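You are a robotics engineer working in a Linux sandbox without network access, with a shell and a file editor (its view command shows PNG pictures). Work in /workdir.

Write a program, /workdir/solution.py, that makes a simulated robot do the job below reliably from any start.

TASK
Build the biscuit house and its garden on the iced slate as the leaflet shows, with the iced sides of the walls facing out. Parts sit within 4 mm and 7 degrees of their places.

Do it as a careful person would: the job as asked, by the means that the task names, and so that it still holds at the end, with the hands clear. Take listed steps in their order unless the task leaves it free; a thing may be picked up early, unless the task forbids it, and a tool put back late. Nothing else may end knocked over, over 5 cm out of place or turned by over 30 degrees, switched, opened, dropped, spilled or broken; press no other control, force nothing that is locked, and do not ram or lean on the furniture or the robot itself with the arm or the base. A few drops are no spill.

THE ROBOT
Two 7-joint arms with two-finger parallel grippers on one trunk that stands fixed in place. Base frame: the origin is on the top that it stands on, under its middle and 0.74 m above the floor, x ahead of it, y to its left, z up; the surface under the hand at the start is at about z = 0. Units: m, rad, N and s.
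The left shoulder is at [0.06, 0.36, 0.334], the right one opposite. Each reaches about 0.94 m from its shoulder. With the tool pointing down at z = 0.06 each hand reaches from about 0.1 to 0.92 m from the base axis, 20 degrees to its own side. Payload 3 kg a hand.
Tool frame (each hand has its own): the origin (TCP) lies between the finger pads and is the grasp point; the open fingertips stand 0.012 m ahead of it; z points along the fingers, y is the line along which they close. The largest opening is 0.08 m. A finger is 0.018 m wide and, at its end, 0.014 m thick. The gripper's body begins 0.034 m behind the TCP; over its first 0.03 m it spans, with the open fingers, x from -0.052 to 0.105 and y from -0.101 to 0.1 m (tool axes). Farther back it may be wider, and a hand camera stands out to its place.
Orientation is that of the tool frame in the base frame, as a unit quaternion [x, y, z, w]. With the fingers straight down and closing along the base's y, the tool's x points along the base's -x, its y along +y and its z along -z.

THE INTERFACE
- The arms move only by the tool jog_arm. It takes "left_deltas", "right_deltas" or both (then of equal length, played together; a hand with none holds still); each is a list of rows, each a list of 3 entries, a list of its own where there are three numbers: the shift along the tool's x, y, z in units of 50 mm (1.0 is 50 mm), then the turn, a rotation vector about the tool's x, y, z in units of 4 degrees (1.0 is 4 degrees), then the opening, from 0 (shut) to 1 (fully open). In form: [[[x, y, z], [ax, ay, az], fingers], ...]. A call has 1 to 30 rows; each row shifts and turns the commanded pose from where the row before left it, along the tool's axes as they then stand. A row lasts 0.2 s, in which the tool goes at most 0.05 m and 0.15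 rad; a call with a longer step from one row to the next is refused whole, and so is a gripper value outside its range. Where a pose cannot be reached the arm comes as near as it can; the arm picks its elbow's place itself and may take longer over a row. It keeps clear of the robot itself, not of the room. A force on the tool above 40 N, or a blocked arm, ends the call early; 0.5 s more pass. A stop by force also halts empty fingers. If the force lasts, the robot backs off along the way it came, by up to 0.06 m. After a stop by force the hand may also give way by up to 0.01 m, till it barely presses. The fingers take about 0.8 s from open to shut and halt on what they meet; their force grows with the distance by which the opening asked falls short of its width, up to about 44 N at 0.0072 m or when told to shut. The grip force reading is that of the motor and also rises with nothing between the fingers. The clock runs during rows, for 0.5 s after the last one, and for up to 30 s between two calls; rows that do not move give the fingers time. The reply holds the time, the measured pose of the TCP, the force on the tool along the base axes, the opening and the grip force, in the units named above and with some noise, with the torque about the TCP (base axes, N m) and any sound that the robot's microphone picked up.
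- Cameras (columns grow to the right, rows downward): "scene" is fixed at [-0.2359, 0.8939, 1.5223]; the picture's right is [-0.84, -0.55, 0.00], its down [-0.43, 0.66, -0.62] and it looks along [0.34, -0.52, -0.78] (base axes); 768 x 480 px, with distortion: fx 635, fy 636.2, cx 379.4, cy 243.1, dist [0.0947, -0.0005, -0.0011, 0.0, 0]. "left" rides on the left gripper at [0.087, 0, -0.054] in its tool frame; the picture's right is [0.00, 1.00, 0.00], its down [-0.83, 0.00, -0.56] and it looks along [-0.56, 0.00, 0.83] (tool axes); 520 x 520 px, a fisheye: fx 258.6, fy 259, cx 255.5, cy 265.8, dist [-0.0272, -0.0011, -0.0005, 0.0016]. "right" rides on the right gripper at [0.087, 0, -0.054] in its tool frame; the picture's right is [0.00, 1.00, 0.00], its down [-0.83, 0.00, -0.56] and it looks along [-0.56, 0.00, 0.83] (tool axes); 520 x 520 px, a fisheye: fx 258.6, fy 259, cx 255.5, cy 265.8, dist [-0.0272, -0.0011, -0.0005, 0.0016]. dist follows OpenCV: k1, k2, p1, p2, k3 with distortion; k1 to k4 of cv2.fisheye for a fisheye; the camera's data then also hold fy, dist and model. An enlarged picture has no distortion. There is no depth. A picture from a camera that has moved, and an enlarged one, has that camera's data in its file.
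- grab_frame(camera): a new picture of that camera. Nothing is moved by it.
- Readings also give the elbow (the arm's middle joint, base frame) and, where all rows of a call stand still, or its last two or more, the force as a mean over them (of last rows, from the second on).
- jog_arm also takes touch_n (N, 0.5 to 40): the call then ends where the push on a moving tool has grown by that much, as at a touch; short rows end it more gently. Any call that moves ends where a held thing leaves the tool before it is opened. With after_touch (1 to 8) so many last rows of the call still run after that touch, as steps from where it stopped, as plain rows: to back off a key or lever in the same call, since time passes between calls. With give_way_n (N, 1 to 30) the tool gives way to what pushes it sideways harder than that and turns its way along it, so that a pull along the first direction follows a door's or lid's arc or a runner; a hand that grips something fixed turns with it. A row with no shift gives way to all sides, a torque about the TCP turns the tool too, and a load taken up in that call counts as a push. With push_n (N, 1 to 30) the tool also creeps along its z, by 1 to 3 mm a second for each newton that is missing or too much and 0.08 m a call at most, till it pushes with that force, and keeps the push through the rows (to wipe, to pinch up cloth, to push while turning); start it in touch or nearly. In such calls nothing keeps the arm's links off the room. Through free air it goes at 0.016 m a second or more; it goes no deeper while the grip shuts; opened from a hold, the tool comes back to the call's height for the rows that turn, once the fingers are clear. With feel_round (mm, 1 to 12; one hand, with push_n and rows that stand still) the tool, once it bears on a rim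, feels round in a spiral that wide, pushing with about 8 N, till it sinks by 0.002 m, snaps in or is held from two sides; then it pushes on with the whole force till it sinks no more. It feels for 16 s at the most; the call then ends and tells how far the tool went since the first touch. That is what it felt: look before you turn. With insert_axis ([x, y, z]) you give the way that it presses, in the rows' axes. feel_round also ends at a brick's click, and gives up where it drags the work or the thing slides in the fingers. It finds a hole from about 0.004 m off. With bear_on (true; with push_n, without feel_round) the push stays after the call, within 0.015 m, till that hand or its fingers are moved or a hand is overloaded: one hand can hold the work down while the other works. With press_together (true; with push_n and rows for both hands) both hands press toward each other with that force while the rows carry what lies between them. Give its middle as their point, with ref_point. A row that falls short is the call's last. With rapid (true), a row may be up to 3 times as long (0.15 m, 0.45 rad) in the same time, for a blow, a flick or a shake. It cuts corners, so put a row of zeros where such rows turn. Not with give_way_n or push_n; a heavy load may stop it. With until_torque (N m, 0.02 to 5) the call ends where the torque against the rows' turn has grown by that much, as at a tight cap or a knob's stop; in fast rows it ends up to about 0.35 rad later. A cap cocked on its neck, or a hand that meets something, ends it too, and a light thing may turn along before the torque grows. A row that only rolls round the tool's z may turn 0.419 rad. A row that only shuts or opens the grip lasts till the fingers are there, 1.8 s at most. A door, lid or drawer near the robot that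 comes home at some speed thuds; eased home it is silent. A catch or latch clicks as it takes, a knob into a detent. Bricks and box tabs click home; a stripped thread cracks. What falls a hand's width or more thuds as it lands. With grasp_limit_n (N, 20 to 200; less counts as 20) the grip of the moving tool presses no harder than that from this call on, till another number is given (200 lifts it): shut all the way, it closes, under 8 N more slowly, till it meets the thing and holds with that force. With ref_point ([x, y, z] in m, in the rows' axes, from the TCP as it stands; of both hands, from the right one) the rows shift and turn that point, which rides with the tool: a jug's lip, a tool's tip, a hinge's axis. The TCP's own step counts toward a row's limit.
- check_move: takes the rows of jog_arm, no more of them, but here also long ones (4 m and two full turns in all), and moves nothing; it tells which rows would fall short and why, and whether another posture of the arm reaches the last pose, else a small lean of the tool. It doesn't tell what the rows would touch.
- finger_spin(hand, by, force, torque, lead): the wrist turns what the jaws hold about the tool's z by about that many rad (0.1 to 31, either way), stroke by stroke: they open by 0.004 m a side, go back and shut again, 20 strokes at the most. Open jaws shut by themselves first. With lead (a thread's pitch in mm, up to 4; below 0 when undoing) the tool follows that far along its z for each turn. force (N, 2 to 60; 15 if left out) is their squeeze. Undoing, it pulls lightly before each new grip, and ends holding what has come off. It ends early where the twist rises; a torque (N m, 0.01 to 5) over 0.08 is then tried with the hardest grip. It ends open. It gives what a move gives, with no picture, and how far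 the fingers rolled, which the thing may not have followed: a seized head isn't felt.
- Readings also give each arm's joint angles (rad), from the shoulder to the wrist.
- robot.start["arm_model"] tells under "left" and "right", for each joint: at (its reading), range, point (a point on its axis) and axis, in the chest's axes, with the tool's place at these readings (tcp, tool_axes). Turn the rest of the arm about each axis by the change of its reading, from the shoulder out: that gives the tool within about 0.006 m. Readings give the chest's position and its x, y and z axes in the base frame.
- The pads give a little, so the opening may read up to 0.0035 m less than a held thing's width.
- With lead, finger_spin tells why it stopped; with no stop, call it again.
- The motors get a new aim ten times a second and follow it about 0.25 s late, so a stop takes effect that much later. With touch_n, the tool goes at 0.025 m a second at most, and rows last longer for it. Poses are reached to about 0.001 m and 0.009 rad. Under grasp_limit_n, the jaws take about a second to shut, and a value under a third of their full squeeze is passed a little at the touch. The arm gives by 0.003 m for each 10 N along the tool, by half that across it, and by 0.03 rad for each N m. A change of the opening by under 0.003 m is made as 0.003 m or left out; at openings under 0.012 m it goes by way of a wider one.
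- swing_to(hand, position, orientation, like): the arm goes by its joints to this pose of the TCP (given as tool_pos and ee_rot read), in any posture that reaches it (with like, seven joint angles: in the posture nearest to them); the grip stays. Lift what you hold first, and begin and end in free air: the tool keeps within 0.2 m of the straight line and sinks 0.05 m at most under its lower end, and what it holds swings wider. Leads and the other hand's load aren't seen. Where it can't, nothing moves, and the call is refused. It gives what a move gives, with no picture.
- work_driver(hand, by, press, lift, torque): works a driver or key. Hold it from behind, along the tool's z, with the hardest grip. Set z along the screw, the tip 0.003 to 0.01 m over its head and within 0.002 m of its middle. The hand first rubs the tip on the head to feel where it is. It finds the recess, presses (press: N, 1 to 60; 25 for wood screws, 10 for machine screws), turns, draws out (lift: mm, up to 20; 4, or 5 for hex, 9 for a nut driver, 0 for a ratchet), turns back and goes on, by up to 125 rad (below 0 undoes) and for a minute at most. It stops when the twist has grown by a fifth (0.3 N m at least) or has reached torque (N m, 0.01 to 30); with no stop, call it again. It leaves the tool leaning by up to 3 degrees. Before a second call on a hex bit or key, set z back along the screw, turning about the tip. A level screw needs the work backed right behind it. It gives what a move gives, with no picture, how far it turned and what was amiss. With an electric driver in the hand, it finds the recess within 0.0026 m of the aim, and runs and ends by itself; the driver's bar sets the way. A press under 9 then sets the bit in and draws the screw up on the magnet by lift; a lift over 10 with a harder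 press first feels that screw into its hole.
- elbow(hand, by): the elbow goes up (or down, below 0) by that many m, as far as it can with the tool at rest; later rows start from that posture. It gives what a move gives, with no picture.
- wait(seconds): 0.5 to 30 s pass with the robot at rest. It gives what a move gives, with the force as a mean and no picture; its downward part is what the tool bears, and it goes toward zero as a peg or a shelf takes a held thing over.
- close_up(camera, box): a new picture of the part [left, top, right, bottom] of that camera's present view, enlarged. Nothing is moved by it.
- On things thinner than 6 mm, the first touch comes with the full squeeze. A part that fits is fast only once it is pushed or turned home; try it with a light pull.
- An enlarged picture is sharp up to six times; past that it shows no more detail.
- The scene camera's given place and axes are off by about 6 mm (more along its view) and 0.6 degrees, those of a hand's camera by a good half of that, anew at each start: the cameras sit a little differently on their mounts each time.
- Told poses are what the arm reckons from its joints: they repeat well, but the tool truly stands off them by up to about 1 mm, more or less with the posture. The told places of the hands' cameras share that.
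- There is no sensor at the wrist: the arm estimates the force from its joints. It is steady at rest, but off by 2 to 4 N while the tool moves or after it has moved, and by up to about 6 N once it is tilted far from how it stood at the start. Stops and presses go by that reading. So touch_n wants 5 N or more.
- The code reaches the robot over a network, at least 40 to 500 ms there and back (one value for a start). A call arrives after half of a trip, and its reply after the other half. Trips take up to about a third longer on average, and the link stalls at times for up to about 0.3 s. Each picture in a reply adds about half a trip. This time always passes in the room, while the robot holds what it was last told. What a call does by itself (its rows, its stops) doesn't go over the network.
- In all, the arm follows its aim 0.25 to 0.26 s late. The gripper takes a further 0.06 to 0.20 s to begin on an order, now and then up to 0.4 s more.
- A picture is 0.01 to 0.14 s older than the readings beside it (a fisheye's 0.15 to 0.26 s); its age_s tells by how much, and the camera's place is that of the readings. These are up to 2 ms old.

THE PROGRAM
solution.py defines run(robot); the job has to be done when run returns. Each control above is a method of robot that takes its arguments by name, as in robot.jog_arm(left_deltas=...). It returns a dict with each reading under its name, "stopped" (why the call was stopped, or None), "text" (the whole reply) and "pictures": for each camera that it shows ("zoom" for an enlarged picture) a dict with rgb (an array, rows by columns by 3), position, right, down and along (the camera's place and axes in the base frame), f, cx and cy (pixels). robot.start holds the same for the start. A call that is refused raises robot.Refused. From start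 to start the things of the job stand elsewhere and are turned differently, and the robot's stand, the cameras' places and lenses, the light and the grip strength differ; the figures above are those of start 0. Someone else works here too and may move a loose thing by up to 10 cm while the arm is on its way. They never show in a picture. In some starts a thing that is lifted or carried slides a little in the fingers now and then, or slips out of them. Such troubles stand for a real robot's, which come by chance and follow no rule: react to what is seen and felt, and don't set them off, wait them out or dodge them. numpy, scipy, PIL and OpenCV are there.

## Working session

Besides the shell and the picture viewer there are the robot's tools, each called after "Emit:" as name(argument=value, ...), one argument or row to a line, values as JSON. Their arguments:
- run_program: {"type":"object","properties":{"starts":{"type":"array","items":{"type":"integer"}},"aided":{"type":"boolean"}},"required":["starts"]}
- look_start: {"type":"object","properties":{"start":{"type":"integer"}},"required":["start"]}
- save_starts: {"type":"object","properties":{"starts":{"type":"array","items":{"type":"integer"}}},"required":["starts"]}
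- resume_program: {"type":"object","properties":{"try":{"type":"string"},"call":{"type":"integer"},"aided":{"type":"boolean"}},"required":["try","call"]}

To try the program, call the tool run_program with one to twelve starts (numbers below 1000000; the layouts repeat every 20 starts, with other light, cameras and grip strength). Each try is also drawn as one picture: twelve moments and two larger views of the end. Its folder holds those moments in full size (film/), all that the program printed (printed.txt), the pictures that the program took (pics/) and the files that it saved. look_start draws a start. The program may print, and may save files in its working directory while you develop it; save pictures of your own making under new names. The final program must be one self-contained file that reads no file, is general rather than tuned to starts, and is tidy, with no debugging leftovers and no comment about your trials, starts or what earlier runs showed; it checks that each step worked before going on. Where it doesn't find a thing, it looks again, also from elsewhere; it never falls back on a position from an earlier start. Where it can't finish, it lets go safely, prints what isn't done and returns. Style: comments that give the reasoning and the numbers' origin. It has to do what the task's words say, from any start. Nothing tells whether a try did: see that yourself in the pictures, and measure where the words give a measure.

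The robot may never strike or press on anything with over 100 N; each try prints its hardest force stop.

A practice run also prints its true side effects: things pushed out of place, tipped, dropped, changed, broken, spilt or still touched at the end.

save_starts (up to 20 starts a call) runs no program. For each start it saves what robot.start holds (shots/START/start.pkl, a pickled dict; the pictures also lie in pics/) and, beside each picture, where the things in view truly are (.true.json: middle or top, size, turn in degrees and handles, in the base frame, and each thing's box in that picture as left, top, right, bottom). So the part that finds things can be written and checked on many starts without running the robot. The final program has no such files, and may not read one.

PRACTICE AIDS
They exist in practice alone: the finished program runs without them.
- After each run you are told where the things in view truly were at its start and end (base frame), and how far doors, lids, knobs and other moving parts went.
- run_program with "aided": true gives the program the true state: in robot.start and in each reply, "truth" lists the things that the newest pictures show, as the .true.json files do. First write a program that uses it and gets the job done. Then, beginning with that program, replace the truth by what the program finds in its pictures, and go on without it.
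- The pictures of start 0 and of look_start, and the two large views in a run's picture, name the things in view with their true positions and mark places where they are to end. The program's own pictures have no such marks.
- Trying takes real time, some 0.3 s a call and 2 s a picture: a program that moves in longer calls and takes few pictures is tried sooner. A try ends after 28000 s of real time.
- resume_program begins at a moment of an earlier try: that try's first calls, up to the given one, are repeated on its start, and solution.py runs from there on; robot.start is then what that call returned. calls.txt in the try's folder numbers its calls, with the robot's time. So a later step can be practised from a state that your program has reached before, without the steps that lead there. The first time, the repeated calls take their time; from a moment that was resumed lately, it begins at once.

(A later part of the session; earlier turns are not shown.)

```bash
cd /workdir; cat src/j_looking.py src/k_building.py
```

```text
# ---------------------------------------------------------------- looking

SLATE_CORNERS = lattice([-SLATE_HALF[0], SLATE_HALF[0]], [-SLATE_HALF[1], SLATE_HALF[1]], [0, ICING_TOP])
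# The directions from which the left hand surveys its half of the bench; the right one mirrors them:
# target x and y, heading and pitch in degrees, distance.
OVERVIEW = (0.33, 0.0, -30, 78, 0.42)
BENCH_VIEWS = [(0.42, 0.27, 0, 58, 0.34), (0.36, 0.30, 90, 68, 0.36), (0.28, 0.40, -175, 72, 0.36),
               (0.38, 0.38, -80, 72, 0.36)]
GOOD_FIT, POOR_FIT = 0.33, 0.2      # see quality()
# What to expect of the slate in a view, given another one: each posture has its own error.
BETWEEN_POSTURES = [0.002, 0.002, 0.001, radians(0.15), radians(0.15), radians(0.3)]
# The pads fix a part along the line on which they close; it may slide and swivel between them.
IN_THE_FINGERS = [0.003, 0.001, 0.002, 0.02, 0.1, 0.04]


def slate_rims(slate):
    """The piped rims of grooves and sockets, which hide the foot of a part."""
    return SLATE_SOLIDS.at(slate).only(slice(1, None))


def fit_held(kind, pose, pads, own, watched, slate, solids):
    """Fits a held part and the slate together, in the holding hand's view and the other one's.
    `slate` is as the other hand sees it. Gives the poses of both as the holding arm reckons, and
    how well the views agree with the part's."""
    spreads = np.array(BETWEEN_POSTURES + IN_THE_FINGERS)
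    if kind in STARS:
        spreads[11] = 0.15
    elif kind.colours == "biscuit":     # gripped by its faces, it lies flat on the pads
        spreads[[9, 11]] = 0.004
    in_pads, hiding = inv(pads) @ pose, solids + slate_rims(slate)

    def poses(numbers):
        S, P = slate @ nudge(numbers[:6]), pads @ nudge(numbers[6:]) @ in_pads
        return S, P, slate @ inv(S) @ P

    def match(numbers, reach):
        S, P, seen = poses(numbers)
        return [match_slate(own, S, reach, solids + kind.solids.at(P)), match_part(kind, P, own, reach, hiding),
                match_part(kind, seen, watched, reach, hiding)]

    offset = inv(slate) @ fit_slate(own, slate, solids + kind.solids.at(pose))[0]
    numbers = np.r_[offset[:3, 3], rotvec_of(offset), np.zeros(6)]
    numbers[6:] = best_guess(match(numbers, 0.007)[1:], lambda six: poses(np.r_[numbers[:6], six])[1:], spreads[6:])
    for reach in (0.002, 0.0013, 0.001):
        matches = match(numbers, reach)
        numbers = solve(lambda u: np.concatenate([softened(m.misses(T)) for m, T in zip(matches, poses(u))]),
                        spreads, numbers)
    S, P, seen = poses(numbers)
    note("  held", [(len(m.points), float(round(agreement([m], T), 2))) for m, T in zip(matches, (S, P, seen))],
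         (numbers * np.array([1000] * 3 + [57.3] * 3 + [1000] * 3 + [57.3] * 3)).round(1).tolist())
    return S, P, (agreement(matches[1:2], P) + agreement(matches[2:], seen)) / 2


class Lookout:
    """Takes the pictures that tell where things are, and keeps the scene up to date."""

    def __init__(self, arms, pilot):
        self.arms, self.pilot, self.scene = arms, pilot, pilot.scene

    def aim(self, arm, target, heading, pitch, distance):
        """Brings the camera to see the target from about this direction (in degrees)."""
        choices = [(abs(turned) / 60 + steeper / 12 + 12 * farther,
                    viewpoint(arm, target, radians(heading + turned), radians(pitch + steeper), distance + farther))
                   for turned in (0, 15, -15, 30, -30, 60, -60) for steeper in (0, 8, 16) for farther in (0, 0.05)]
        arm.open_wide()
        if not self.pilot.go_to_one_of(arm, choices):
            return False
        arm.rest()
        return True

    def overview(self, arm):
        x, y, heading, pitch, distance = OVERVIEW
        if not self.aim(arm, np.array([x, y, 0]), heading * arm.side, pitch, distance):
            raise Trouble("the %s hand can't get over the bench" % arm.hand)
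        return arm.snap()

    def bench_views(self, arm, turned=0):
        views = []
        for x, y, heading, pitch, distance in BENCH_VIEWS:
            target = np.array([x, y * arm.side, 0])
            if self.aim(arm, target, (heading + turned) * arm.side, pitch, distance):
                views += [arm.snap(), arm.snap(disc(target, 0.17))]
        return views

    def calibrate(self, arm):
        """Calibrates the arm's camera on the slate; gives its views of the bench. Where the
        close views don't agree, the slate was moved in between, and it starts anew."""
        for _ in range(3):
            wide = self.overview(arm)
            slate = spot_slate(wide)
            close = [arm.snap(disc(slate[:3, 3], 0.15)) for heading in (-130, -40, 50)
                     if self.aim(arm, slate[:3, 3], heading * arm.side, 76, 0.33)]
            views = [wide] + self.bench_views(arm)
            slate = calibrate(arm.eye, close + views[:1] + views[1::2], slate)
            agreed = [agreement([match_slate(view, slate, 0.0015, Solids())], slate) for view in close]
            note("calibrated", arm.hand, np.round(agreed, 2), slate[:3, 3].round(4), round(math.degrees(yaw_of(slate)), 2))
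            if len(agreed) > 1 and min(agreed) > 0.4:
                arm.eye.white, self.scene.slate = white_of(close, slate), slate
                return views
        raise Trouble("the slate was not found")

    def survey(self, wanted, views=None):
        """Finds the boards and these kinds of parts anew, looking from other sides for what it misses."""
        scene = self.scene
        scene.parts = [part for part in scene.parts if part.place]
        views = views or [view for arm in self.arms if not arm.load for view in self.bench_views(arm)]
        scene.read_bench(views)
        # Until their icing has been looked at, the two gables are alike.
        missing, found = [DOOR_GABLE if kind is WINDOW_GABLE else kind for kind in wanted], []
        for least, turned in ((GOOD_FIT, None), (0.8 * GOOD_FIT, None), (0.8 * GOOD_FIT, 45), (POOR_FIT, None)):
            if missing and turned:
                views = views + [view for arm in self.arms if not arm.load for view in self.bench_views(arm, turned)]
            for part in scene.find(missing, views, least) if missing else []:
                missing.remove(part.kind)
                found.append(part)
        redness = {part: self.face_out(part, views) for part in found if part.kind in (DOOR_GABLE, WALL)}
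        gables = sorted((part for part in redness if part.kind is DOOR_GABLE), key=redness.get)
        if WINDOW_GABLE in wanted and gables and (DOOR_GABLE not in wanted or redness[gables[0]] < 0.05):
            gables[0].kind = WINDOW_GABLE

    def face_out(self, part, views):
        """Turns a biscuit's frame so that the icing is on its -y side; gives the share of red there."""
        solids = self.scene.part_solids(part)
        shares = decoration(part, views, solids)
        for side in (1, -1):
            arm = self.free_arm(part.middle)
            if np.ptp(shares.sum(1)) < 0.04 and self.aim(arm, part.middle, math.degrees(yaw_of(part.pose)) + 90 * side,
                                                         50, 0.26):
                views = views + [arm.snap(disc(part.middle, 0.08))]
                shares = decoration(part, views, solids)
        note("icing", part.kind.name, shares.round(2).tolist())
        if shares[1].sum() > shares[0].sum():
            part.pose = part.pose @ turn(pi * Z)
        return shares[:, 1].max()

    def free_arm(self, point):
        return min((arm for arm in self.arms if not arm.load), key=lambda arm: -arm.side * point[1])

    def confirm(self, arm, part):
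        """Measures a part from just above its grasp; tells whether it is still there."""
        kind = part.kind
        view = arm.snap(apply(part.pose, kind.mesh.points))
        solids = self.scene.part_solids(part) + kind.rack.at(part.pose)
        turns = np.radians([0] if kind.is_round else [0, -15, 15, 30] if kind in STARS else [0, -3, 3])
        pose = search(kind, [part.pose @ turn(a * Z) for a in turns],
                      lattice(steps(0.004, 0.002), steps(0.004, 0.002), [0]), [view], solids)[1]
        tilt = 0.02 if part.is_upright else 0.1
        pose, agreed = refine(kind, pose, [view], [0.002, 0.002, 0.0005, tilt, tilt, 0.1], solids)
        rating = quality(kind, pose, agreed, [view], solids)
        note(" confirm", kind.name, round(rating, 2), round(agreed, 2), show(inv(part.pose) @ pose))
        keep("confirm", kind, pose, [view], solids)
        if rating > POOR_FIT:
            part.rest_at(pose)
        return rating > POOR_FIT

    def post_watcher(self, arm, goal, postures):
        """Brings the other hand's camera to where it sees a part at its goal, and the slate,
        from another side than the holding hand's camera does."""
        watcher, target = arm.other, goal.middle
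        tool = arm.kinematics.forward(postures[-1])[0][0]
        own_sight = unit(target - (tool @ arm.eye.mount)[:3, 3])
        hiding = self.scene.part_solids() + arm.bodies(postures[-1]) + MAST
        skin = apply(goal.pose, goal.kind.skin)
        rim = apply(self.scene.slate, slate_edges(Z)[0][::8])
        choices = []
        for heading, pitch, distance in itertools.product(around(18), (30, 40, 52), (0.32, 0.40, 0.50, 0.62)):
            pose = viewpoint(watcher, target, heading, radians(pitch), distance)
            camera = (pose @ watcher.eye.mount)[:3, 3]
            across = norm(np.cross(own_sight, unit(target - camera)))
            seen = (1 - hiding.hide(camera, skin).mean()) * (1 - hiding.hide(camera, rim).mean())
            choices.append((5 * (1 - seen * across) + 3 * distance + pitch / 100, pose))
        watcher.open_wide()
        if not self.pilot.go_to_one_of(watcher, choices, union(arm.bodies(joints) for joints in postures)):
            raise Trouble("the %s hand finds no place to watch from" % watcher.hand)
        watcher.rest()

    def both_views(self, arm, part):
        """The hand's own view and the watcher's, with the slate as the watcher sees it."""
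        scene = self.scene
        watched = arm.other.snap(np.r_[apply(scene.slate, SLATE_CORNERS), apply(part.pose, part.kind.skin)])
        slate, agreed = fit_slate(watched, scene.slate, scene.part_solids(part) + part.solids)
        note("  slate", round(agreed, 2), show(inv(scene.slate) @ slate))
        if agreed < 0.35:
            raise Trouble("the slate is not where it was")
        return arm.snap(), watched, slate

    def gauge(self, arm):
        """Measures where the part sits in the fingers, and where the slate is as this arm reckons.
        Gives both views, brought into line with that."""
        part, kind = arm.load, arm.load.kind
        part.pose, pads = arm.pose @ inv(arm.grasp), arm.pose @ shift(z=PAD_MIDDLE)
        own, watched, seen_slate = self.both_views(arm, part)
        solids = self.scene.part_solids()
        slate, pose, agreed = fit_held(kind, part.pose, pads, own, watched, seen_slate, solids)
        if agreed < 0.6:
            # It may have slid, swivelled between the pads or, as a star, turned round its axis.
            poses = [pads @ turn(radians(a) * Y) @ inv(pads) @ part.pose @ turn(radians(b) * Z)
                     for a in range(-30, 31, 6) for b in ((-15, 0, 15, 30) if kind in STARS else (0,))]
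            shifts = lattice(steps(0.009, 0.003), [0], np.arange(-0.006, 0.016, 0.003)) @ pads[:3, :3].T
            guess = search(kind, poses, shifts, [own, watched], solids + slate_rims(seen_slate))[1]
            slate, pose, agreed = max((slate, pose, agreed), fit_held(kind, guess, pads, own, watched, seen_slate, solids),
                                      key=lambda fit: fit[2])
        watched.told = slate @ inv(seen_slate) @ watched.told
        keep("gauge", kind, pose, [own, watched], solids + slate_rims(slate))
        self.scene.set_slate(slate)
        if agreed > 0.3:
            part.pose, arm.grasp = pose, inv(pose) @ arm.pose
        return [own, watched]

    def remeasure(self, part, views, solids):
        """Fits a part that stands on the slate again; tells whether it is there."""
        pose, agreed = refine(part.kind, part.pose, views, [0.002, 0.002, 0.002, 0.04, 0.04, 0.08], solids)
        rating = quality(part.kind, pose, agreed, views, solids)
        note(" remeasure", part.kind.name, round(rating, 2), round(agreed, 2), show(inv(part.pose) @ pose))
        keep("remeasure", part.kind, pose, views, solids)
        if agreed > 0.3:
            part.pose = pose
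        return agreed > 0.3

    def inspect(self, arm, part):
        """Measures a part that this hand has just let go of; tells whether it is there."""
        own, watched, slate = self.both_views(arm, part)
        watched.told = self.scene.slate @ inv(slate) @ watched.told
        return self.remeasure(part, [own, watched], self.scene.part_solids(part) + slate_rims(self.scene.slate))

# ---------------------------------------------------------------- building

TOLERANCE = 0.0032, radians(5.5)    # the task's 4 mm and 7 degrees, less what measuring may be off by
SEATED = 0.002, radians(3.5)        # a part is let go only this near the end of its way
# After a jam the aim is varied by about half the play of a groove, along the slate's axes.
RETRIES = [(0, 0), (0, 0), (0.0007, 0.0007), (-0.0007, -0.0007), (0.0007, -0.0007), (-0.0007, 0.0007)]


def deviation(kind, pose, goal):
    """How far a part's middle is from where it should be, and by what angle it is turned from that."""
    length = norm(apply(pose, kind.middle) - apply(goal, kind.middle))
    if kind.is_round:
        return length, math.acos(min(1.0, pose[:3, 2] @ goal[:3, 2]))
    return length, min(apart(pose, goal @ turn(angle * Z))[1] for angle in kind.turns)


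def is_within(errors, limits):
    return all(error < limit for error, limit in zip(errors, limits))


class Builder:
    def __init__(self, robot):
        by_hand = {}
        for hand in HANDS:
            by_hand[hand] = Arm(hand, robot, by_hand)
        self.arms = list(by_hand.values())
        self.scene = Scene(self.arms)
        self.pilot = Pilot(self.scene)
        self.lookout = Lookout(self.arms, self.pilot)
        self.steps = leaflet()

    def open_places(self):
        return [place for step in self.steps for place in step if not place.part]

    def build(self):
        views = [view for arm in self.arms for view in self.lookout.calibrate(arm)]
        self.lookout.survey([place.kind for place in self.open_places()], views)
        while self.open_places():
            self.fill(self.open_places()[0])

    def plan(self, part, place):
        return plan_move(self.pilot, self.arms, part, [self.scene.slate @ pose for pose in place.way])

    def fill(self, place):
        """Brings a part to this place, looking and trying again where a step fails."""
        for _ in range(6):
            try:
                parts = [part for part in self.scene.parts if part.kind is place.kind and not part.place]
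                if not parts:
                    raise Trouble("no %s was found" % place.kind.name)
                plans = [(plan, part) for part in parts if (plan := self.plan(part, place))]
                if not plans:
                    self.stage(parts[0], place)
                    continue
                plan, part = min(plans, key=lambda choice: choice[0].cost)
                note("PLAN", part.kind.name, plan.arm.hand, round(plan.cost, 2), show(plan.grasp))
                if self.take(plan, part):
                    self.put(plan, place)
                    self.check(plan.arm, part, place)
                    return
            except Trouble as trouble:
                print("Trouble with the %s: %s." % (place.kind.name, trouble))
                note("TROUBLE", trouble)
                self.recover()
        raise Trouble("the %s could not be put in its place" % place.kind.name)

    def recover(self):
        for arm in self.arms:
            if arm.load:
                raise Trouble("still holding")
        self.lookout.survey([place.kind for place in self.open_places()])

    def stage(self, part, place):
        """Moves a part that no one grasp can bring to its place to a free spot from which one can."""
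        scene, kind, start = self.scene, part.kind, part.pose
        lowest = apply(start, kind.mesh.points)[:, 2].min()
        stances_ = [np.eye(4)] + [turn(a * Z) @ shift(*-start[:3, 3]) @ raised(start, start[2, 3] - lowest)
                                  for a in around(6) if kind.is_round and not part.is_upright]
        for spot, stance in itertools.product(scene.free_spots(part)[:4], stances_):
            stop = Place(kind, inv(scene.slate) @ shift(*spot) @ stance, 0.003, 0.001)
            plan = self.plan(part, stop)
            part.rest_at(scene.slate @ stop.pose)
            leads_on, part.pose = plan and self.plan(part, place), start
            if leads_on:
                note("STAGE", kind.name, plan.arm.hand, round(plan.cost, 2), spot, show(plan.grasp))
                if self.take(plan, part):
                    self.put(plan, stop)
                    part.rest_at(part.pose)
                return
        raise Trouble("no grasp suits it")

    def take(self, plan, part):
        """Takes the part and lifts it. Gives False if it lies so differently that the plan is void."""
        arm, planned = plan.arm, part.pose
        if not self.pilot.visit(arm, plan.taking):
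            raise Trouble("the way to it is blocked")
        top = arm.pose
        arm.opening = plan.width + 2 * FINGER_ROOM
        arm.move(backed_off(part.pose @ plan.grasp, APPROACH))
        if not self.lookout.confirm(arm, part):
            raise Trouble("it is no longer where it was seen")
        tool = part.pose @ plan.grasp
        if not is_within(apart(tool, planned @ plan.grasp), (0.006, radians(6))) \
                or np.isinf(crowding([tool], arm.opening - 0.002, self.scene.solids(without=part), part.solids)):
            return False
        arm.move(backed_off(tool, 0.025))
        arm.settle(backed_off(tool, 0.025), 0.0006)
        if not arm.move(tool, pace=SLOW, guard=GUARD) and apart(arm.pose, tool)[0] > 0.002:
            arm.move(backed_off(arm.pose, APPROACH))
            raise Trouble("the hand met something on its way down")
        arm.set_fingers(0)
        note(" grip", round(arm.gap, 4), plan.width, show(inv(tool) @ arm.pose))
        if not 0.8 * plan.width - 0.003 < arm.gap < plan.width + 0.004:
            self.let_go(arm, plan.width + 2 * FINGER_ROOM)
            raise Trouble("the fingers closed to %.0f mm" % (1000 * arm.gap))
        arm.load, arm.grasp, arm.held_gap = part, inv(part.pose) @ arm.pose, arm.gap
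        self.scene.parts.remove(part)
        arm.move(raised(arm.pose, 0.02), pace=SLOW)
        self.feel(arm)
        arm.move(raised(arm.pose, top[2, 3] - arm.pose[2, 3]))
        self.feel(arm)
        return True

    def feel(self, arm):
        """Fingers that have closed further than a turned star would let them have lost their part."""
        if arm.gap < 0.5 * arm.held_gap:
            arm.load = None
            raise Trouble("it slipped out of the fingers")

    def let_go(self, arm, opening):
        arm.set_fingers(max(opening, 0.016))
        arm.load = None
        arm.move(backed_off(arm.pose, 0.025), pace=SLOW)
        arm.move(backed_off(arm.pose, APPROACH - 0.025))

    def put(self, plan, place):
        """Carries the part to its place, lowers it along the place's way and lets it go there."""
        arm, part, scene = plan.arm, plan.arm.load, self.scene
        kind = part.kind
        planned = arm.kinematics.forward(plan.putting[-1])[0][0]

        def tool_at(pose):
            return min((scene.slate @ pose @ turn(angle * Z) @ arm.grasp for angle in kind.turns),
                       key=lambda tool: apart(tool, planned)[1])

        if not self.pilot.visit(arm, plan.putting):
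            raise Trouble("the way to its place is blocked")
        self.feel(arm)
        self.lookout.post_watcher(arm, Part(kind, scene.slate @ place.pose), plan.putting)
        self.feel(arm)
        self.lookout.gauge(arm)
        *upper, hover, mouth, end = place.way
        arm.move(backed_off(tool_at(place.way[0]), 0.015))
        for pose in upper:
            arm.move(tool_at(pose), pace=SLOW, guard=GUARD)
        for offset in RETRIES:
            for _ in range(3):
                arm.move(tool_at(hover), pace=SLOW, guard=GUARD)
                self.feel(arm)
                views = self.lookout.gauge(arm)
                if is_within(apart(arm.pose, tool_at(hover)), (0.002, radians(2))):
                    break
            aim = shift(*offset) @ self.stick_offset(place, views)
            arm.move(tool_at(aim @ mouth), pace=SLOW, guard=GUARD)
            arm.settle(tool_at(aim @ mouth))
            arm.move(tool_at(aim @ blend(mouth, end, min(1, 0.010 / apart(mouth, end)[0]))), tool_at(end),
                     pace=CREEP, guard=GUARD)
            if place.is_slot and arm.pose[2, 3] > tool_at(end)[2, 3] + 0.003:
                arm.feel_in()
            self.feel(arm)
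            self.lookout.gauge(arm)
            errors = deviation(kind, part.pose, scene.slate @ end)
            note(" seated", kind.name, show(inv(scene.slate @ end) @ part.pose), np.round(errors, 4))
            if is_within(errors, SEATED):
                part.pose = raised(part.pose, (place.pose - end)[2, 3])
                scene.parts.append(part)
                return self.let_go(arm, arm.gap + 2 * RELEASE_ROOM + 0.002)
            arm.move(raised(arm.pose, mouth[2, 3] - (inv(scene.slate) @ part.pose)[2, 3]), pace=SLOW)
        raise Trouble("it does not go into its place")

    def stick_offset(self, place, views):
        """For a part of the tree: how far the stick's top leans off the socket, in the slate's frame."""
        sticks = [part for part in self.scene.parts if part.place and part.kind is STICK]
        if not sticks or norm(place.pose[:2, 3] - SOCKET) > 0.001:
            return np.eye(4)
        stick, holder = sticks[0], next(arm for arm in self.arms if arm.load)
        solids = self.scene.part_solids(stick) + holder.load.solids + SLATE_SOLIDS.at(self.scene.slate)
        upright = self.scene.slate @ stick.place.pose
        pose, agreed = refine(STICK, upright, views, [0.0003, 0.0003, 0.0003, 0.03, 0.03, 1e-6], solids,
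                              frame=upright @ shift(z=0.006))
        keep("stick", STICK, pose, views, solids)
        top = apply(inv(upright) @ pose, (STICK_TOP - ICING_TOP) * Z)
        note(" stick", round(agreed, 2), (1000 * top).round(1))
        return shift(*top[:2])

    def check(self, arm, part, place):
        if not self.lookout.inspect(arm, part):
            raise Trouble("it did not stay in its place")
        errors = deviation(part.kind, part.pose, self.scene.slate @ place.pose)
        note(" DONE", part.kind.name, show(inv(self.scene.slate @ place.pose) @ part.pose), np.round(errors, 4))
        place.part, part.place = part, place

    def finish(self):
        for arm in self.arms:
            self.pilot.rise(arm)


def run(robot):
    builder = Builder(robot)
    try:
        builder.build()
    except Trouble as trouble:
        print("Stopped: %s." % trouble)
    builder.finish()
    if builder.open_places():
        print("Not done: " + ", ".join(place.kind.name for place in builder.open_places()))
```

```bash
cd /workdir; cat dev/hooks.py dev/skip.py dev/mk.sh dev/ed.py dev/lg.py dev/lib.py
```

```text
# ---- development hooks
import pickle,time,traceback,os
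np.set_printoptions(precision=4,suppress=True,linewidth=200)
LOG=open('log.txt','w');CALLS=[0];T0=time.time();CLOCK=[0]
os.makedirs('k',exist_ok=True)
def note(*w): print('%4d'%CALLS[0],*w,file=LOG,flush=True)
def show(T): return '['+' '.join('%.1f'%v for v in np.r_[T[:3,3]*1000,np.degrees(rotvec_of(T))])+']'
def freeze(v): return {k:x for k,x in v.__dict__.items() if k not in('open_pixels','colour_odds')}|{'lens':v.lens.__dict__,'eye':{k:x for k,x in v.eye.__dict__.items() if k!='lens'},'robot_bodies':v.robot_bodies.__dict__,'rgb':cv2.imencode('.png',v.rgb)[1]}
def keep(tag,kind,pose,views,solids):
    pickle.dump((tag,kind.name,pose,[freeze(v) for v in views],solids.__dict__),open('k/%04d_%s_%s.pkl'%(CALLS[0],tag,kind.name.replace(' ','')),'wb'))
TRACE=open('trace.txt','w')
USUAL=('clock','left_','right_','chest','stops so far')
_call=Arm.call
def call(self,control,**a):
    CALLS[0]+=1
    r=_call(self,control,**a)
    CLOCK[0]=r.get('clock',CLOCK[0])
    odd=[l for l in r['text'].splitlines() if not l.startswith(USUAL)]
    print(CALLS[0],CLOCK[0],round(time.time()-T0),control,self.hand,show(self.pose),self.joints,a.get('like') and np.array(a['like']),self.gap,r.get(self.hand+'_ft_force'),odd if control not in('close_up','grab_frame') else '',file=TRACE,flush=True)
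    if control not in('close_up','grab_frame','check_move') and odd: note('   !!',control,self.hand,' | '.join(odd)[:330],'F',r.get(self.hand+'_ft_force'),'gap',self.gap)
    return r
Arm.call=call
_read=Scene.read_bench
def read_bench(self,views):
    keep('survey',WALL,self.slate,views,self.part_solids());_read(self,views)
Scene.read_bench=read_bench
def all_places(b): return [p for s in b.steps for p in s]
def dump_state(b):
    s=b.scene;P=all_places(b)
    pickle.dump(dict(eyes=[(a.eye.correction,a.eye.white) for a in b.arms],slate=s.slate,boards=s.boards,racks=s.racks.__dict__,room=s.room.__dict__,area=s.area,joints=[a.joints for a in b.arms],
        parts=[(p.kind.name,p.pose,P.index(p.place) if p.place in P else None) for p in s.parts],done=[p.part is not None for p in P]),open('k/%04d_state.pkl'%CALLS[0],'wb'))
def load_state(b,f):
    d=pickle.load(open(f,'rb'));s=b.scene;P=all_places(b);K={p.kind.name:p.kind for p in P}
    for a,e in zip(b.arms,d['eyes']):a.eye.correction,a.eye.white=e
    s.slate,s.boards,s.area=d['slate'],d['boards'],d['area'];s.racks=Solids();s.racks.__dict__.update(d['racks']);s.room=Solids();s.room.__dict__.update(d['room'])
    s.parts=[]
    for p,x in zip(P,d['done']):p.part=x or None
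    for n,T,i in d['parts']:
        p=Part(K[n],T);s.parts.append(p)
        if i is not None:p.place=P[i];P[i].part=p
    return d
_fill=Builder.fill
def fill(self,place):
    dump_state(self);note('== FILL',place.kind.name,'clock',CLOCK[0],'real',round(time.time()-T0));return _fill(self,place)
Builder.fill=fill
def layout(robot):
    return min(range(20),key=lambda n:norm(np.subtract(pickle.load(open('/workdir/shots/%d/start.pkl'%n,'rb'))['left_tool_pos'],robot.start['left_tool_pos'])))
_run=run
def run(robot):
    note('cwd',os.getcwd())
    try:_run(robot)
    except Exception: note(traceback.format_exc());print(traceback.format_exc()[-600:])
    note('END real',round(time.time()-T0),'cpu',round(time.process_time()))
_build=Builder.build
def build(self):
    n=layout(self.arms[0].robot);note('layout',n)
    views=[view for arm in self.arms for view in self.lookout.calibrate(arm)]
    self.lookout.survey([place.kind for place in self.open_places()],views)
    P=all_places(self)
    first={4:7,6:13,10:7}.get(n,0)
    for p in P[first:]+P[7:first]:
        try:self.fill(p)
        except Trouble as t:
            note('GAVE UP',t)
            if any(a.load for a in self.arms):return
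Builder.build=build
cd /workdir && cat src/*.py dev/hooks.py $1 > solution.py && python -c "import ast;ast.parse(open('solution.py').read())" && python -m pyflakes solution.py 2>/dev/null | grep -v redefinition | head
def sub(f,a,b):
    f='/workdir/src/'+f;s=open(f).read();assert s.count(a)==1,(f,a[:60],s.count(a));open(f,'w').write(s.replace(a,b))
def between(f,a,b,new):
    f='/workdir/src/'+f;s=open(f).read();i=s.index(a);j=s.index(b,i) if b else len(s);open(f,'w').write(s[:i]+new+s[j:])
import sys,re,glob
f=glob.glob('/workdir/runs/%s_start%s/log.txt'%tuple(sys.argv[1].split(':')))[0]
a,b=(int(x) for x in sys.argv[2:4]) if len(sys.argv)>3 else (0,99999)
drop=sys.argv[4] if len(sys.argv)>4 else ' fit |  slate |icing|felt|^ *\\d+ stopped'
last=None;n=0
for l in open(f):
    m=re.match(r' *(\d+) ',l)
    if m and not a<=int(m[1])<=b: continue
    if re.search(drop,l): continue
    if '!!' in l:
        l=re.sub(r"(left|right) joints allow a turn about the tool's z of: \[.*?\]( \| )?",'',l)
        if re.search(r'(left|right) +F ',l): continue
        l=re.sub(r'; the commanded pose.*?(?= F |$)','',l).replace('the force on the tool changed by as much as was asked','touch').replace('jog_arm ','')
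        l=re.sub(r'stopped in (row \d+) \(\w+ hand\)',r'\1',l)
    l=re.sub(r' +',' ',l.rstrip()).replace(', ',',').replace('-0.0,','0,').replace('0.0,','0,')
    k=l.split(' ',2)[-1] if l.startswith(' ') else l.split(' ',1)[-1]
    if k==last: n+=1;continue
    if n: print('   x%d'%(n+1))
    last=k;n=0;print(l[:230])
import glob,pickle,json,os,sys,time,types
import numpy as np
np.set_printoptions(precision=4,suppress=True,linewidth=170)
for _f in sorted(glob.glob('/workdir/src/*.py')): exec(compile(open(_f).read(),_f,'exec'),globals())
def start_of(n): return pickle.load(open(f'/workdir/shots/{n%20}/start.pkl','rb'))
def truth(n):
    al={}
    for f in glob.glob(f'/workdir/shots/{n%20}/pics/*.true.json'):
        for x in json.load(open(f))['things']: al[(x['name'],tuple(x['centre']))]=x
    return list(al.values())
def thaw(d,eye):
    v=View.__new__(View);v.__dict__.update(d);l=Lens.__new__(Lens);l.__dict__.update(d['lens']);v.lens=l
    b=Solids();b.__dict__.update(d['robot_bodies']);v.robot_bodies=b;v.eye=eye;return v
def load_survey(d):
    eyes={};out=[]
    for h,t,v in pickle.load(open(d+'/views.pkl','rb')):
        if h not in eyes:
            e=Eye.__new__(Eye);e.mount=inv(v['tool'])@v['told'];e.correction=np.eye(4);e.white=np.ones(3,np.float32);eyes[h]=e
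        w=thaw(v,eyes[h]);w.lens.centre=w.lens.centre+(0 if w.lens.bend is None else np.array(FISHEYE_OFFSET));w.tag=t;w.hand=h;out.append(w)
    return out,eyes
SURVEYS=sorted(glob.glob('/workdir/runs/009_start*')+glob.glob('/workdir/runs/010_start*'))
def num(d): return int(d.split('start')[-1].split('_')[0].split('/')[0])
def save(ims,cols=None,f='/workdir/pics/m.png'):
    ims=[np.uint8(np.clip(i,0,255)) for i in ims];ims=[np.dstack([i]*3) if i.ndim==2 else i for i in ims]
    cols=cols or len(ims);h=max(i.shape[0] for i in ims);w=max(i.shape[1] for i in ims)
    m=np.zeros((h*((len(ims)+cols-1)//cols),w*cols,3),np.uint8)
    for k,i in enumerate(ims):m[k//cols*h:k//cols*h+i.shape[0],k%cols*w:k%cols*w+i.shape[1]]=i
    cv2.imwrite(f,m[...,::-1])
def six(T): return np.r_[T[:3,3]*1000,np.degrees(rotvec_of(T))].round(2)
KINDS={'door gable':DOOR_GABLE,'round window gable':WINDOW_GABLE,'biscuit wall':WALL,'biscuit roof':ROOF,'wafer roll':ROLL,'chocolate stick':STICK,'large star biscuit':STARS[0],'medium star biscuit':STARS[1],'small star biscuit':STARS[2],'tiny star biscuit':STARS[3],'meringue tip':TIP,'sugar snowman':SNOWMAN,'biscuit fence':FENCE}
def true_parts(n):
    out=[]
    for x in truth(n):
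        if x['name'] in KINDS:
            k=KINDS[x['name']];y=radians(x['yaw']+(90 if k is ROLL else 0));z=x['centre'][2]-x['size'][2]/2
            out.append((k,planar(*x['centre'][:2],z,y),x))
    return out
def calibrated(d):
    f=d+'/cal.pkl';vs,eyes=load_survey(d)
    if not os.path.exists(f):
        r={}
        for h in HANDS:
            mine=[v for v in vs if v.hand==h]
            s=calibrate(eyes[h],[v for v in mine if v.tag in('mid','calz','b0','b1','b3')],spot_slate(mine[0]));r[h]=(eyes[h].correction,s)
        pickle.dump(r,open(f,'wb'))
    r=pickle.load(open(f,'rb'))
    for h in HANDS:
        eyes[h].correction=r[h][0];g=np.array([(x,y,ICING_TOP) for x in np.arange(.03,.06,.004) for y in np.arange(-.03,.08,.004)])
        eyes[h].white=white_of([v for v in vs if v.hand==h and v.tag=='calz'],r[h][1])
    return vs,eyes,r['left'][1]
def mask(v,k,T):
    m=np.zeros(v.rgb.shape[:2],np.uint8)
    for f in k.mesh.faces: cv2.fillPoly(m,[np.int32(v.project(apply(T,f))*8)],1,shift=3)
    return m

PAL={'biscuit':(200,80,0),'wafer':(255,255,0),'chocolate':(120,0,200),'green':(0,220,0),'meringue':(0,255,255),'sugar':(255,255,255),'red':(255,0,0),'board':(110,110,110),'table':(60,60,60)}
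def classes(v): return sum(v.likeness(k)[...,None]*np.float32(c) for k,c in PAL.items())

def overlay(v,k,T,size=260,solids=Solids(),rad=None):
    c=v.project(apply(T,k.middle));r=(rad or k.radius*1.25)/v.pixel_size(apply(T,k.middle));sc=size/(2*r)
    M=np.float32([[sc,0,size/2-sc*c[0]],[0,sc,size/2-sc*c[1]]]);im=cv2.warpAffine(v.rgb,M,(size,size),flags=cv2.INTER_CUBIC)
    m=match_part(k,T,v,.001,solids);P=outline(k,T,v)[0]
    for p in v.project(apply(T,P)): cv2.circle(im,tuple(np.int32((M@np.r_[p,1])*8).tolist()),6,(0,0,255),-1,shift=3)
    for p,e in zip((m.pixels+m.peaks[:,None]*m.normals)[m.found],m.misses(T)): cv2.circle(im,tuple(np.int32((M@np.r_[p,1])*8).tolist()),6,(0,255,0) if abs(e)<2.5 else (255,0,0),-1,shift=3)
    return im[::-1,::-1].copy()

class FakeRobot:
    def __init__(s,n): s.start=start_of(n)
def true_scene(n):
    T={x['name']:x for x in truth(n)};sc=Scene([])
    g=T['door gable'];s=T['chocolate stick'];sl=T['iced slate']
    G=planar(*g['centre'][:2],0,radians(g['yaw']+90));S=planar(*s['centre'][:2],0,radians(s['yaw']+90))
    sc.boards=[G@shift(-.036,-.052),S@shift(-.1,.095)];sc.slate=planar(*sl['centre'][:2],0,radians(sl['yaw']))
    sc.room=furniture(max(b[0,3] for b in sc.boards)+.14,-.58 if g['centre'][1]<.33 else -.53 if n==15 else -.48)+box(1.2,1.2,(-.1,0))
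    for k,P,x in true_parts(n):
        if k is ROOF:P[2,3]=.018
        if k is TIP and x['tilt']>45:P=shift(*x['centre'])@turn(-1.02*Z)@ALONG_X@shift(*-k.middle)
        sc.parts.append(Part(k,P));sc.racks+=k.rack.at(P)
    have=[p.kind for p in sc.parts]
    for k,P in((TIP,S@shift(-.09,0,.01)),(SNOWMAN,G@shift(-.135,-.13,.01)),(STARS[3],S@shift(-.18,0,.01))):
        if k not in have and sc.part_solids().distance(P[:3,3]+.005*Z)>.02:sc.parts.append(Part(k,P))
    return sc

ALLK={k.name:k for k in KINDS.values()}
def kept(run,call,tag=''):
    f=sorted(glob.glob('/workdir/runs/%s*/k/%04d_%s*.pkl'%(run,call,tag)))[0]
    tag,name,pose,vs,sol=pickle.load(open(f,'rb'));out=[]
    for d in vs:
        e=Eye.__new__(Eye);e.__dict__.update(d['eye']);v=thaw(d,e);v.rgb=cv2.imdecode(d['rgb'],1);out.append(v)
    S=Solids();S.__dict__.update(sol);return ALLK[name],pose,out,S
def dots(im,M,px,col,r=6):
    for p in px:
        if abs(p).max()<3000: cv2.circle(im,tuple(np.int32((M@np.r_[p,1])*8).tolist()),r,col,-1,shift=3)
def rect(half,z,mid=(0,0),n=40):
    t=np.linspace(-1,1,n);o=np.ones(n);return np.c_[np.r_[np.c_[t,o],np.c_[t,-o],np.c_[o,t],np.c_[-o,t]]*half+mid,np.full(4*n,z)]
def crop(v,c,rad,size):
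    p=v.project(c);r=rad/v.pixel_size(c);sc=size/(2*r);M=np.float32([[sc,0,size/2-sc*p[0]],[0,sc,size/2-sc*p[1]]])
    return cv2.warpAffine(v.rgb,M,(size,size),flags=cv2.INTER_CUBIC),M
def ov(run,call,tag='',size=520,rad=None):
    k,T,vs,S=kept(run,call,tag);return [overlay(v,k,T,size,S,rad) for v in vs]
def ovs(run,call,slate=None,tag='',size=520,rad=None):
    k,T,vs,S=kept(run,call,tag);out=[]
    for v in vs:
        im=overlay(v,k,T,size,S,rad)[::-1,::-1].copy()
        if slate is not None:
            _,M=crop(v,apply(T,k.middle),rad or k.radius*1.25,size)
            m=match_slate(v,slate,.0007,S.only(S.poses[:,2,3]>.03)+k.solids.at(T));P=apply(slate,slate_edges(apply(inv(slate),v.position))[0])
            dots(im,M,v.project(P),(255,0,255));e=np.abs(m.misses(slate))<2;mp=(m.pixels+m.peaks[:,None]*m.normals)[m.found];dots(im,M,mp[e],(0,255,255));dots(im,M,mp[~e],(255,128,0))
        out.append(im[::-1,::-1])
    return out
def state(run,call=None):
    fs=sorted(glob.glob('/workdir/runs/%s*/k/*_state.pkl'%run));f=fs[-1] if call is None else [x for x in fs if int(x.split('/')[-1][:4])<=call][-1]
    return pickle.load(open(f,'rb'))
class KinRobot:
    class Refused(Exception): pass
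    def __init__(s,n): s.start=start_of(n);s.swings=[]
def builder(run,call,n=None):
    d=state(run,call);b=Builder(KinRobot(num(run) if n is None else n));s=b.scene;P=[p for st in b.steps for p in st];K={p.kind.name:p.kind for p in P}
    for a,e,q in zip(b.arms,d['eyes'],d['joints']):a.eye.correction,a.eye.white=e;a.joints=q;a.pose=a.kinematics.forward(q)[0][0]
    s.slate,s.boards,s.area=d['slate'],d['boards'],d['area'];s.racks=Solids();s.racks.__dict__.update(d['racks']);s.room=Solids();s.room.__dict__.update(d['room'])
    for p,x in zip(P,d['done']):p.part=x or None
    for nm,T,i in d['parts']:
        p=Part(K[nm],T);s.parts.append(p)
        if i is not None:p.place=P[i];P[i].part=p
    return b,P
def swing_stats(a,q0,q1):
    Q=np.linspace(q0,q1,25);t,sp=a.kinematics.forward(Q);o=a.other.bodies()
    skin=COARSE_BODY_SKIN@np.swapaxes(t[:,:3,:3],1,2)+t[:,None,:3,3]
    def c(S): return min(S.distance(skin).min(),(S.distance(sp[:,MOVING_LINKS])-RADII[MOVING_LINKS]).min())
    p=t[:,:3,3];return np.array([c(o),c(MAST),a.kinematics.self_clearance(t,sp).min(),norm(p-np.linspace(p[0],p[-1],25),axis=1).max(),min(p[0,2],p[-1,2])-p[:,2].min(),a.kinematics.slack(q1),np.abs(q1-q0).max()])
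```

```bash
cd /workdir; ls runs/014_start2 runs/014_start2/film; ls runs/014_start2/k | head -50; cat runs/014_start2/printed.txt | head -20; python dev/lg.py 014:2 0 140 | head -90
```

```text
runs/014_start2:
calls.txt
film
film.png
k
log.txt
pics
printed.txt
solution.py
trace.txt

runs/014_start2/film:
00_0s.png
01_24s.png
02_48s.png
03_70s.png
04_122s.png
05_154s.png
06_196s.png
07_276s.png
08_341s.png
09_443s.png
10_551s.png
11_684s.png
0056_state.pkl
0056_survey_wall.pkl
0059_confirm_roundwindowgable.pkl
0073_gauge_roundwindowgable.pkl
0109_survey_wall.pkl
0120_confirm_roundwindowgable.pkl
0134_gauge_roundwindowgable.pkl
0138_gauge_roundwindowgable.pkl
0147_gauge_roundwindowgable.pkl
0152_remeasure_roundwindowgable.pkl
0152_state.pkl
0158_confirm_doorgable.pkl
0174_gauge_doorgable.pkl
0178_gauge_doorgable.pkl
0187_gauge_doorgable.pkl
0192_remeasure_doorgable.pkl
0192_state.pkl
0196_confirm_wall.pkl
0213_gauge_wall.pkl
0218_gauge_wall.pkl
0226_gauge_wall.pkl
0231_remeasure_wall.pkl
0231_state.pkl
0235_confirm_wall.pkl
0247_gauge_wall.pkl
0252_gauge_wall.pkl
0255_gauge_wall.pkl
0258_gauge_wall.pkl
0267_gauge_wall.pkl
0271_gauge_wall.pkl
0274_gauge_wall.pkl
0283_gauge_wall.pkl
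0287_gauge_wall.pkl
0290_gauge_wall.pkl
0299_gauge_wall.pkl
0303_gauge_wall.pkl
0306_gauge_wall.pkl
0315_gauge_wall.pkl
0319_gauge_wall.pkl
0322_gauge_wall.pkl
0325_gauge_wall.pkl
0334_gauge_wall.pkl
0338_gauge_wall.pkl
0341_gauge_wall.pkl
0350_gauge_wall.pkl
Trouble with the round window gable: it slipped out of the fingers.
Trouble with the wall: it does not go into its place.
Not done: wall, roof, roof, wafer roll, chocolate stick, large star, medium star, small star, tiny star, meringue tip, fence, fence, snowman
 0 cwd /workdir/runs/014_start2
 0 layout 2
 28 calibrated left [0.98 1. 1. ] [ 0.2781 -0.0368 -0. ] 94.7
 56 calibrated right [0.98 1. 0.99] [ 0.2788 -0.0374 -0. ] 94.59
 56 == FILL round window gable clock 89.3 real 187
 56 PLAN round window gable left 0.2 [0.0 -0.0 81.5 -0.0 180.0 0.0]
 59 confirm round window gable 0.74 0.97 [1.7 -0.0 0.3 -0.9 -0.9 -0.0]
 66 grip 0.0065 0.006 [-0.4 -0.2 -0.2 -0.2 -0.2 0.3]
 73 held [(525,525,1.0),(126,126,1.0),(166,177,0.92)] [0.3,0.7,-0.4,0,0,-0.1,0.7,0.2,-0.5,0.3,0,0.2]
 74 !! left row 4: the held thing left the tool F [0.3,0,-0.5] gap 0.0
 75 TROUBLE it slipped out of the fingers
 115 PLAN round window gable left 0.31 [-0.0 0.0 81.5 -0.0 180.0 0.0]
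 120 confirm round window gable 0.69 0.9 [1.3 -1.0 0.3 -1.5 -0.6 -0.2]
 127 grip 0.0062 0.006 [-0.4 -0.1 -0.4 -0.0 0.3 -0.1]
 134 held [(525,525,1.0),(126,127,0.99),(170,179,0.92)] [0.5,0.4,-0.1,0.1,0,-0.1,1.1,0.2,-2.3,0.4,0.1,-0.3]
 138 held [(388,444,0.77),(126,126,0.98),(180,181,0.96)] [0,-0.3,0.5,-0.1,0,-0.1,-0.2,-0.1,-0.2,0.1,0.1,0.0]
```

View /workdir/start0/pics/000_scene.png

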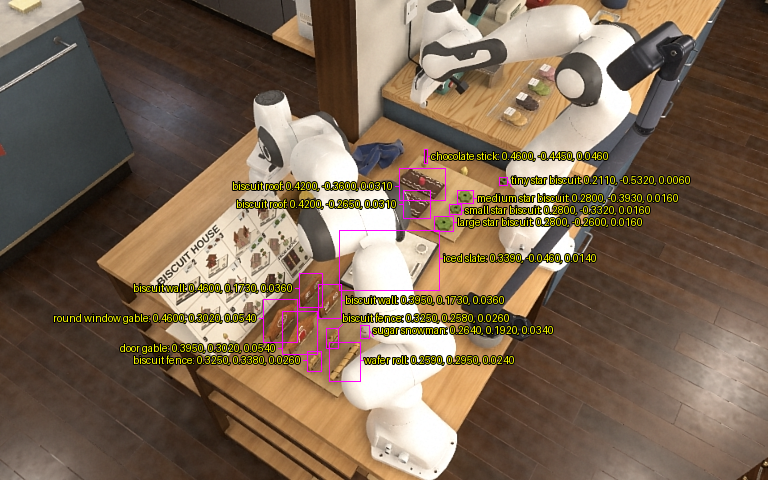

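```bash
cd /workdir; grep -h -E "FILL|END real" runs/014_start{2,4,6,10}/log.txt | cut -c1-80; cat dev/t35.py; cat dev/t15.py; cat dev/t32.py
```

```text
  56 == FILL round window gable clock 89.3 real 187
 152 == FILL door gable clock 303.6 real 495
 192 == FILL wall clock 384.4 real 627
 231 == FILL wall clock 450.0 real 727
 352 END real 1230 cpu 126
  61 == FILL chocolate stick clock 81.7 real 174
  97 == FILL large star clock 156.6 real 285
 197 END real 563 cpu 65
  59 == FILL fence clock 92.8 real 206
 271 == FILL fence clock 585.5 real 976
 481 == FILL snowman clock 1082.6 real 1868
 520 == FILL chocolate stick clock 1196.0 real 2095
 558 == FILL large star clock 1264.2 real 2233
 604 == FILL medium star clock 1360.6 real 2407
 688 END real 2904 cpu 759
  56 == FILL chocolate stick clock 86.3 real 194
  87 == FILL large star clock 167.9 real 314
 225 == FILL medium star clock 474.3 real 809
 469 == FILL small star clock 989.1 real 1655
 553 == FILL tiny star clock 1179.1 real 2037
 800 == FILL meringue tip clock 1733.1 real 2951
1112 == FILL fence clock 2426.0 real 4365
1425 == FILL fence clock 3082.1 real 5687
1699 == FILL snowman clock 3699.1 real 6904
2037 END real 8363 cpu 1524
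exec(open('/workdir/dev/lib.py').read())
LAST=[]
def note(*w): LAST[:]=w
rng=np.random.default_rng(1)
def bench(R,c,s0=None):
    k,T,(own,w),S=kept(R,c,'gauge');S=S.only(S.poses[:,2,3]>.03)
    s0=state(R,c)['slate'] if s0 is None else s0;res=[];t=time.time();ag=[]
    for i in range(4):
        s,a=fit_slate(w,s0@planar(*rng.normal(size=2)*.0025,0,rng.normal()*.005),S+k.solids.at(T))
        pads=own.tool@shift(z=PAD_MIDDLE);P0=pads@nudge(rng.normal(size=6)*[.002,.0007,.0015,0,.04,0])@inv(pads)@T
        Sl,P,g=fit_held(k,P0,pads,own,w,s,S);res.append(six(inv(Sl)@P@shift(*k.middle)@inv(turn(rotvec_of(inv(s0)@T)))));ag.append(g)
    res=np.array(res);print(R[4:],c,k.name[:10],round(a,2),LAST[1],np.round(min(ag),2),res.mean(0).round(1)[:3],'ptp',np.ptp(res,axis=0).round(1),round((time.time()-t)/4,1))
if __name__=='__main__' and len(sys.argv)==1:
  for c in (213,218,226,247,252,255,258,267,271,283):bench('014_start2',c)
  for c in (105,109,118):bench('014_start18',c)
  s3=planar(.344,.045,0,radians(-92))
  for c in (312,316,319,327):bench('011_start3',c,s3)
  for f in sorted(glob.glob('/workdir/runs/014_start6/k/*gauge*'))[:9]:bench('014_start6',int(f.split('/')[-1][:4]))
from lib import *
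import lib
ALL=[p.kind for s in leaflet() for p in s];ALL=[DOOR_GABLE if k is WINDOW_GABLE else k for k in ALL]
for d in [SURVEYS[int(i)] for i in sys.argv[1]]:
    vs,eyes,slate=calibrated(d);P=true_parts(num(d));t0=time.time();L=[]
    def note(*w):L.append(w)
    lib.note=note;vs=[v for v in vs if v.tag[:3]!='cal'];sc=Scene();sc.slate=slate;sc.read_bench(vs)
    F=sc.find(ALL,vs,.33);n1=len(F);miss=list(ALL)
    for f in F:miss.remove(f.kind)
    if miss:F+=sc.find(miss,vs,.22)
    print(d[-11:],n1,len(F),round(time.time()-t0,1),'missing',[k.name for k in set(ALL) if ALL.count(k)>[f.kind for f in F].count(k)],find_table_edges(vs,sc.boards))
    o=[]
    for f in F:
        k,T=f.kind,f.pose
        c=[(norm(apply(T,k.middle)-x['centre']-(-.01*Z if k is ROOF else 0)),x) for k2,T2,x in P if k2.name[-5:]==k.name[-5:] and (k2 is k or 'gable' in k.name)]
        e=min(c,key=lambda c:c[0]) if c else (np.nan,{'tilt':-1})
        q=[l[2] for l in L if l[1]==k.name and (l[3]==T[:3,3].round(4)).all()][0]
        o.append('%s %.2f %.1f t%d/%d'%(k.name[:6],q,e[0]*1000,np.degrees(np.arccos(T[2,2])),e[1]['tilt']))
    print('  ','; '.join(o))
    print('   rejected:','; '.join('%s %.2f (%.2f,%.2f)'%(l[1][:6],l[2],*l[3][:2]) for l in L if not l[4] and l[2]>.2))
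    print('   deco',*[(f.kind.name[0],round(f.pose[0,3],2),round(np.degrees(yaw_of(f.pose))),decoration(f,vs,sc.part_solids(f)).round(2).tolist()) for f in F if f.kind.colours=='biscuit'])
    pickle.dump((sc.boards,sc.room.__dict__,[(f.kind.name,f.pose) for f in F]),open(d+'/scene.pkl','wb'))
exec(open('/workdir/dev/lib.py').read())
def swing(a,q):
    print('  swing',a.hand,a.joints.round(2),q.round(2),a.kinematics.forward(q)[0][0][:3,3].round(2),swing_stats(a,a.joints,q).round(3));a.joints=q;a.pose=a.kinematics.forward(q)[0][0];return True
Arm.swing=swing;Pilot.rise=lambda s,a:None
for R,c,i in(('014_start6',59,13),('014_start10',225,9),('014_start10',469,10)):
    b,P=builder(R,c);pl=P[i]
    plan,part=min([(x,p) for p in b.scene.parts if p.kind is pl.kind and (x:=b.plan(p,pl))],key=lambda c:c[0].cost)
    print(R,plan.arm.hand,plan.arm.other.pose[:3,3]);b.pilot.visit(plan.arm,plan.taking)
import re
rows=[]
for f in glob.glob('/workdir/runs/014*/trace.txt'):
    b=Builder(KinRobot(num(f)));A={a.hand:a for a in b.arms};seen=set()
    for l in open(f):
        w=l.split();br=re.findall(r'\[([^\]]*)\]',l);a=A[w[4]];q=np.array(br[1].split(),float)
        if w[3]=='swing_to':
            g=np.array(br[2].split(),float);key=tuple(g.round(1))+tuple(a.joints.round(1))
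            if key not in seen:seen.add(key);rows.append(swing_stats(a,a.joints,g))
        a.joints=q
rows=np.array(rows);print(len(rows));print(np.sort(rows,0)[:8].round(3));print(np.sort(rows,0)[-3:].round(3))
```

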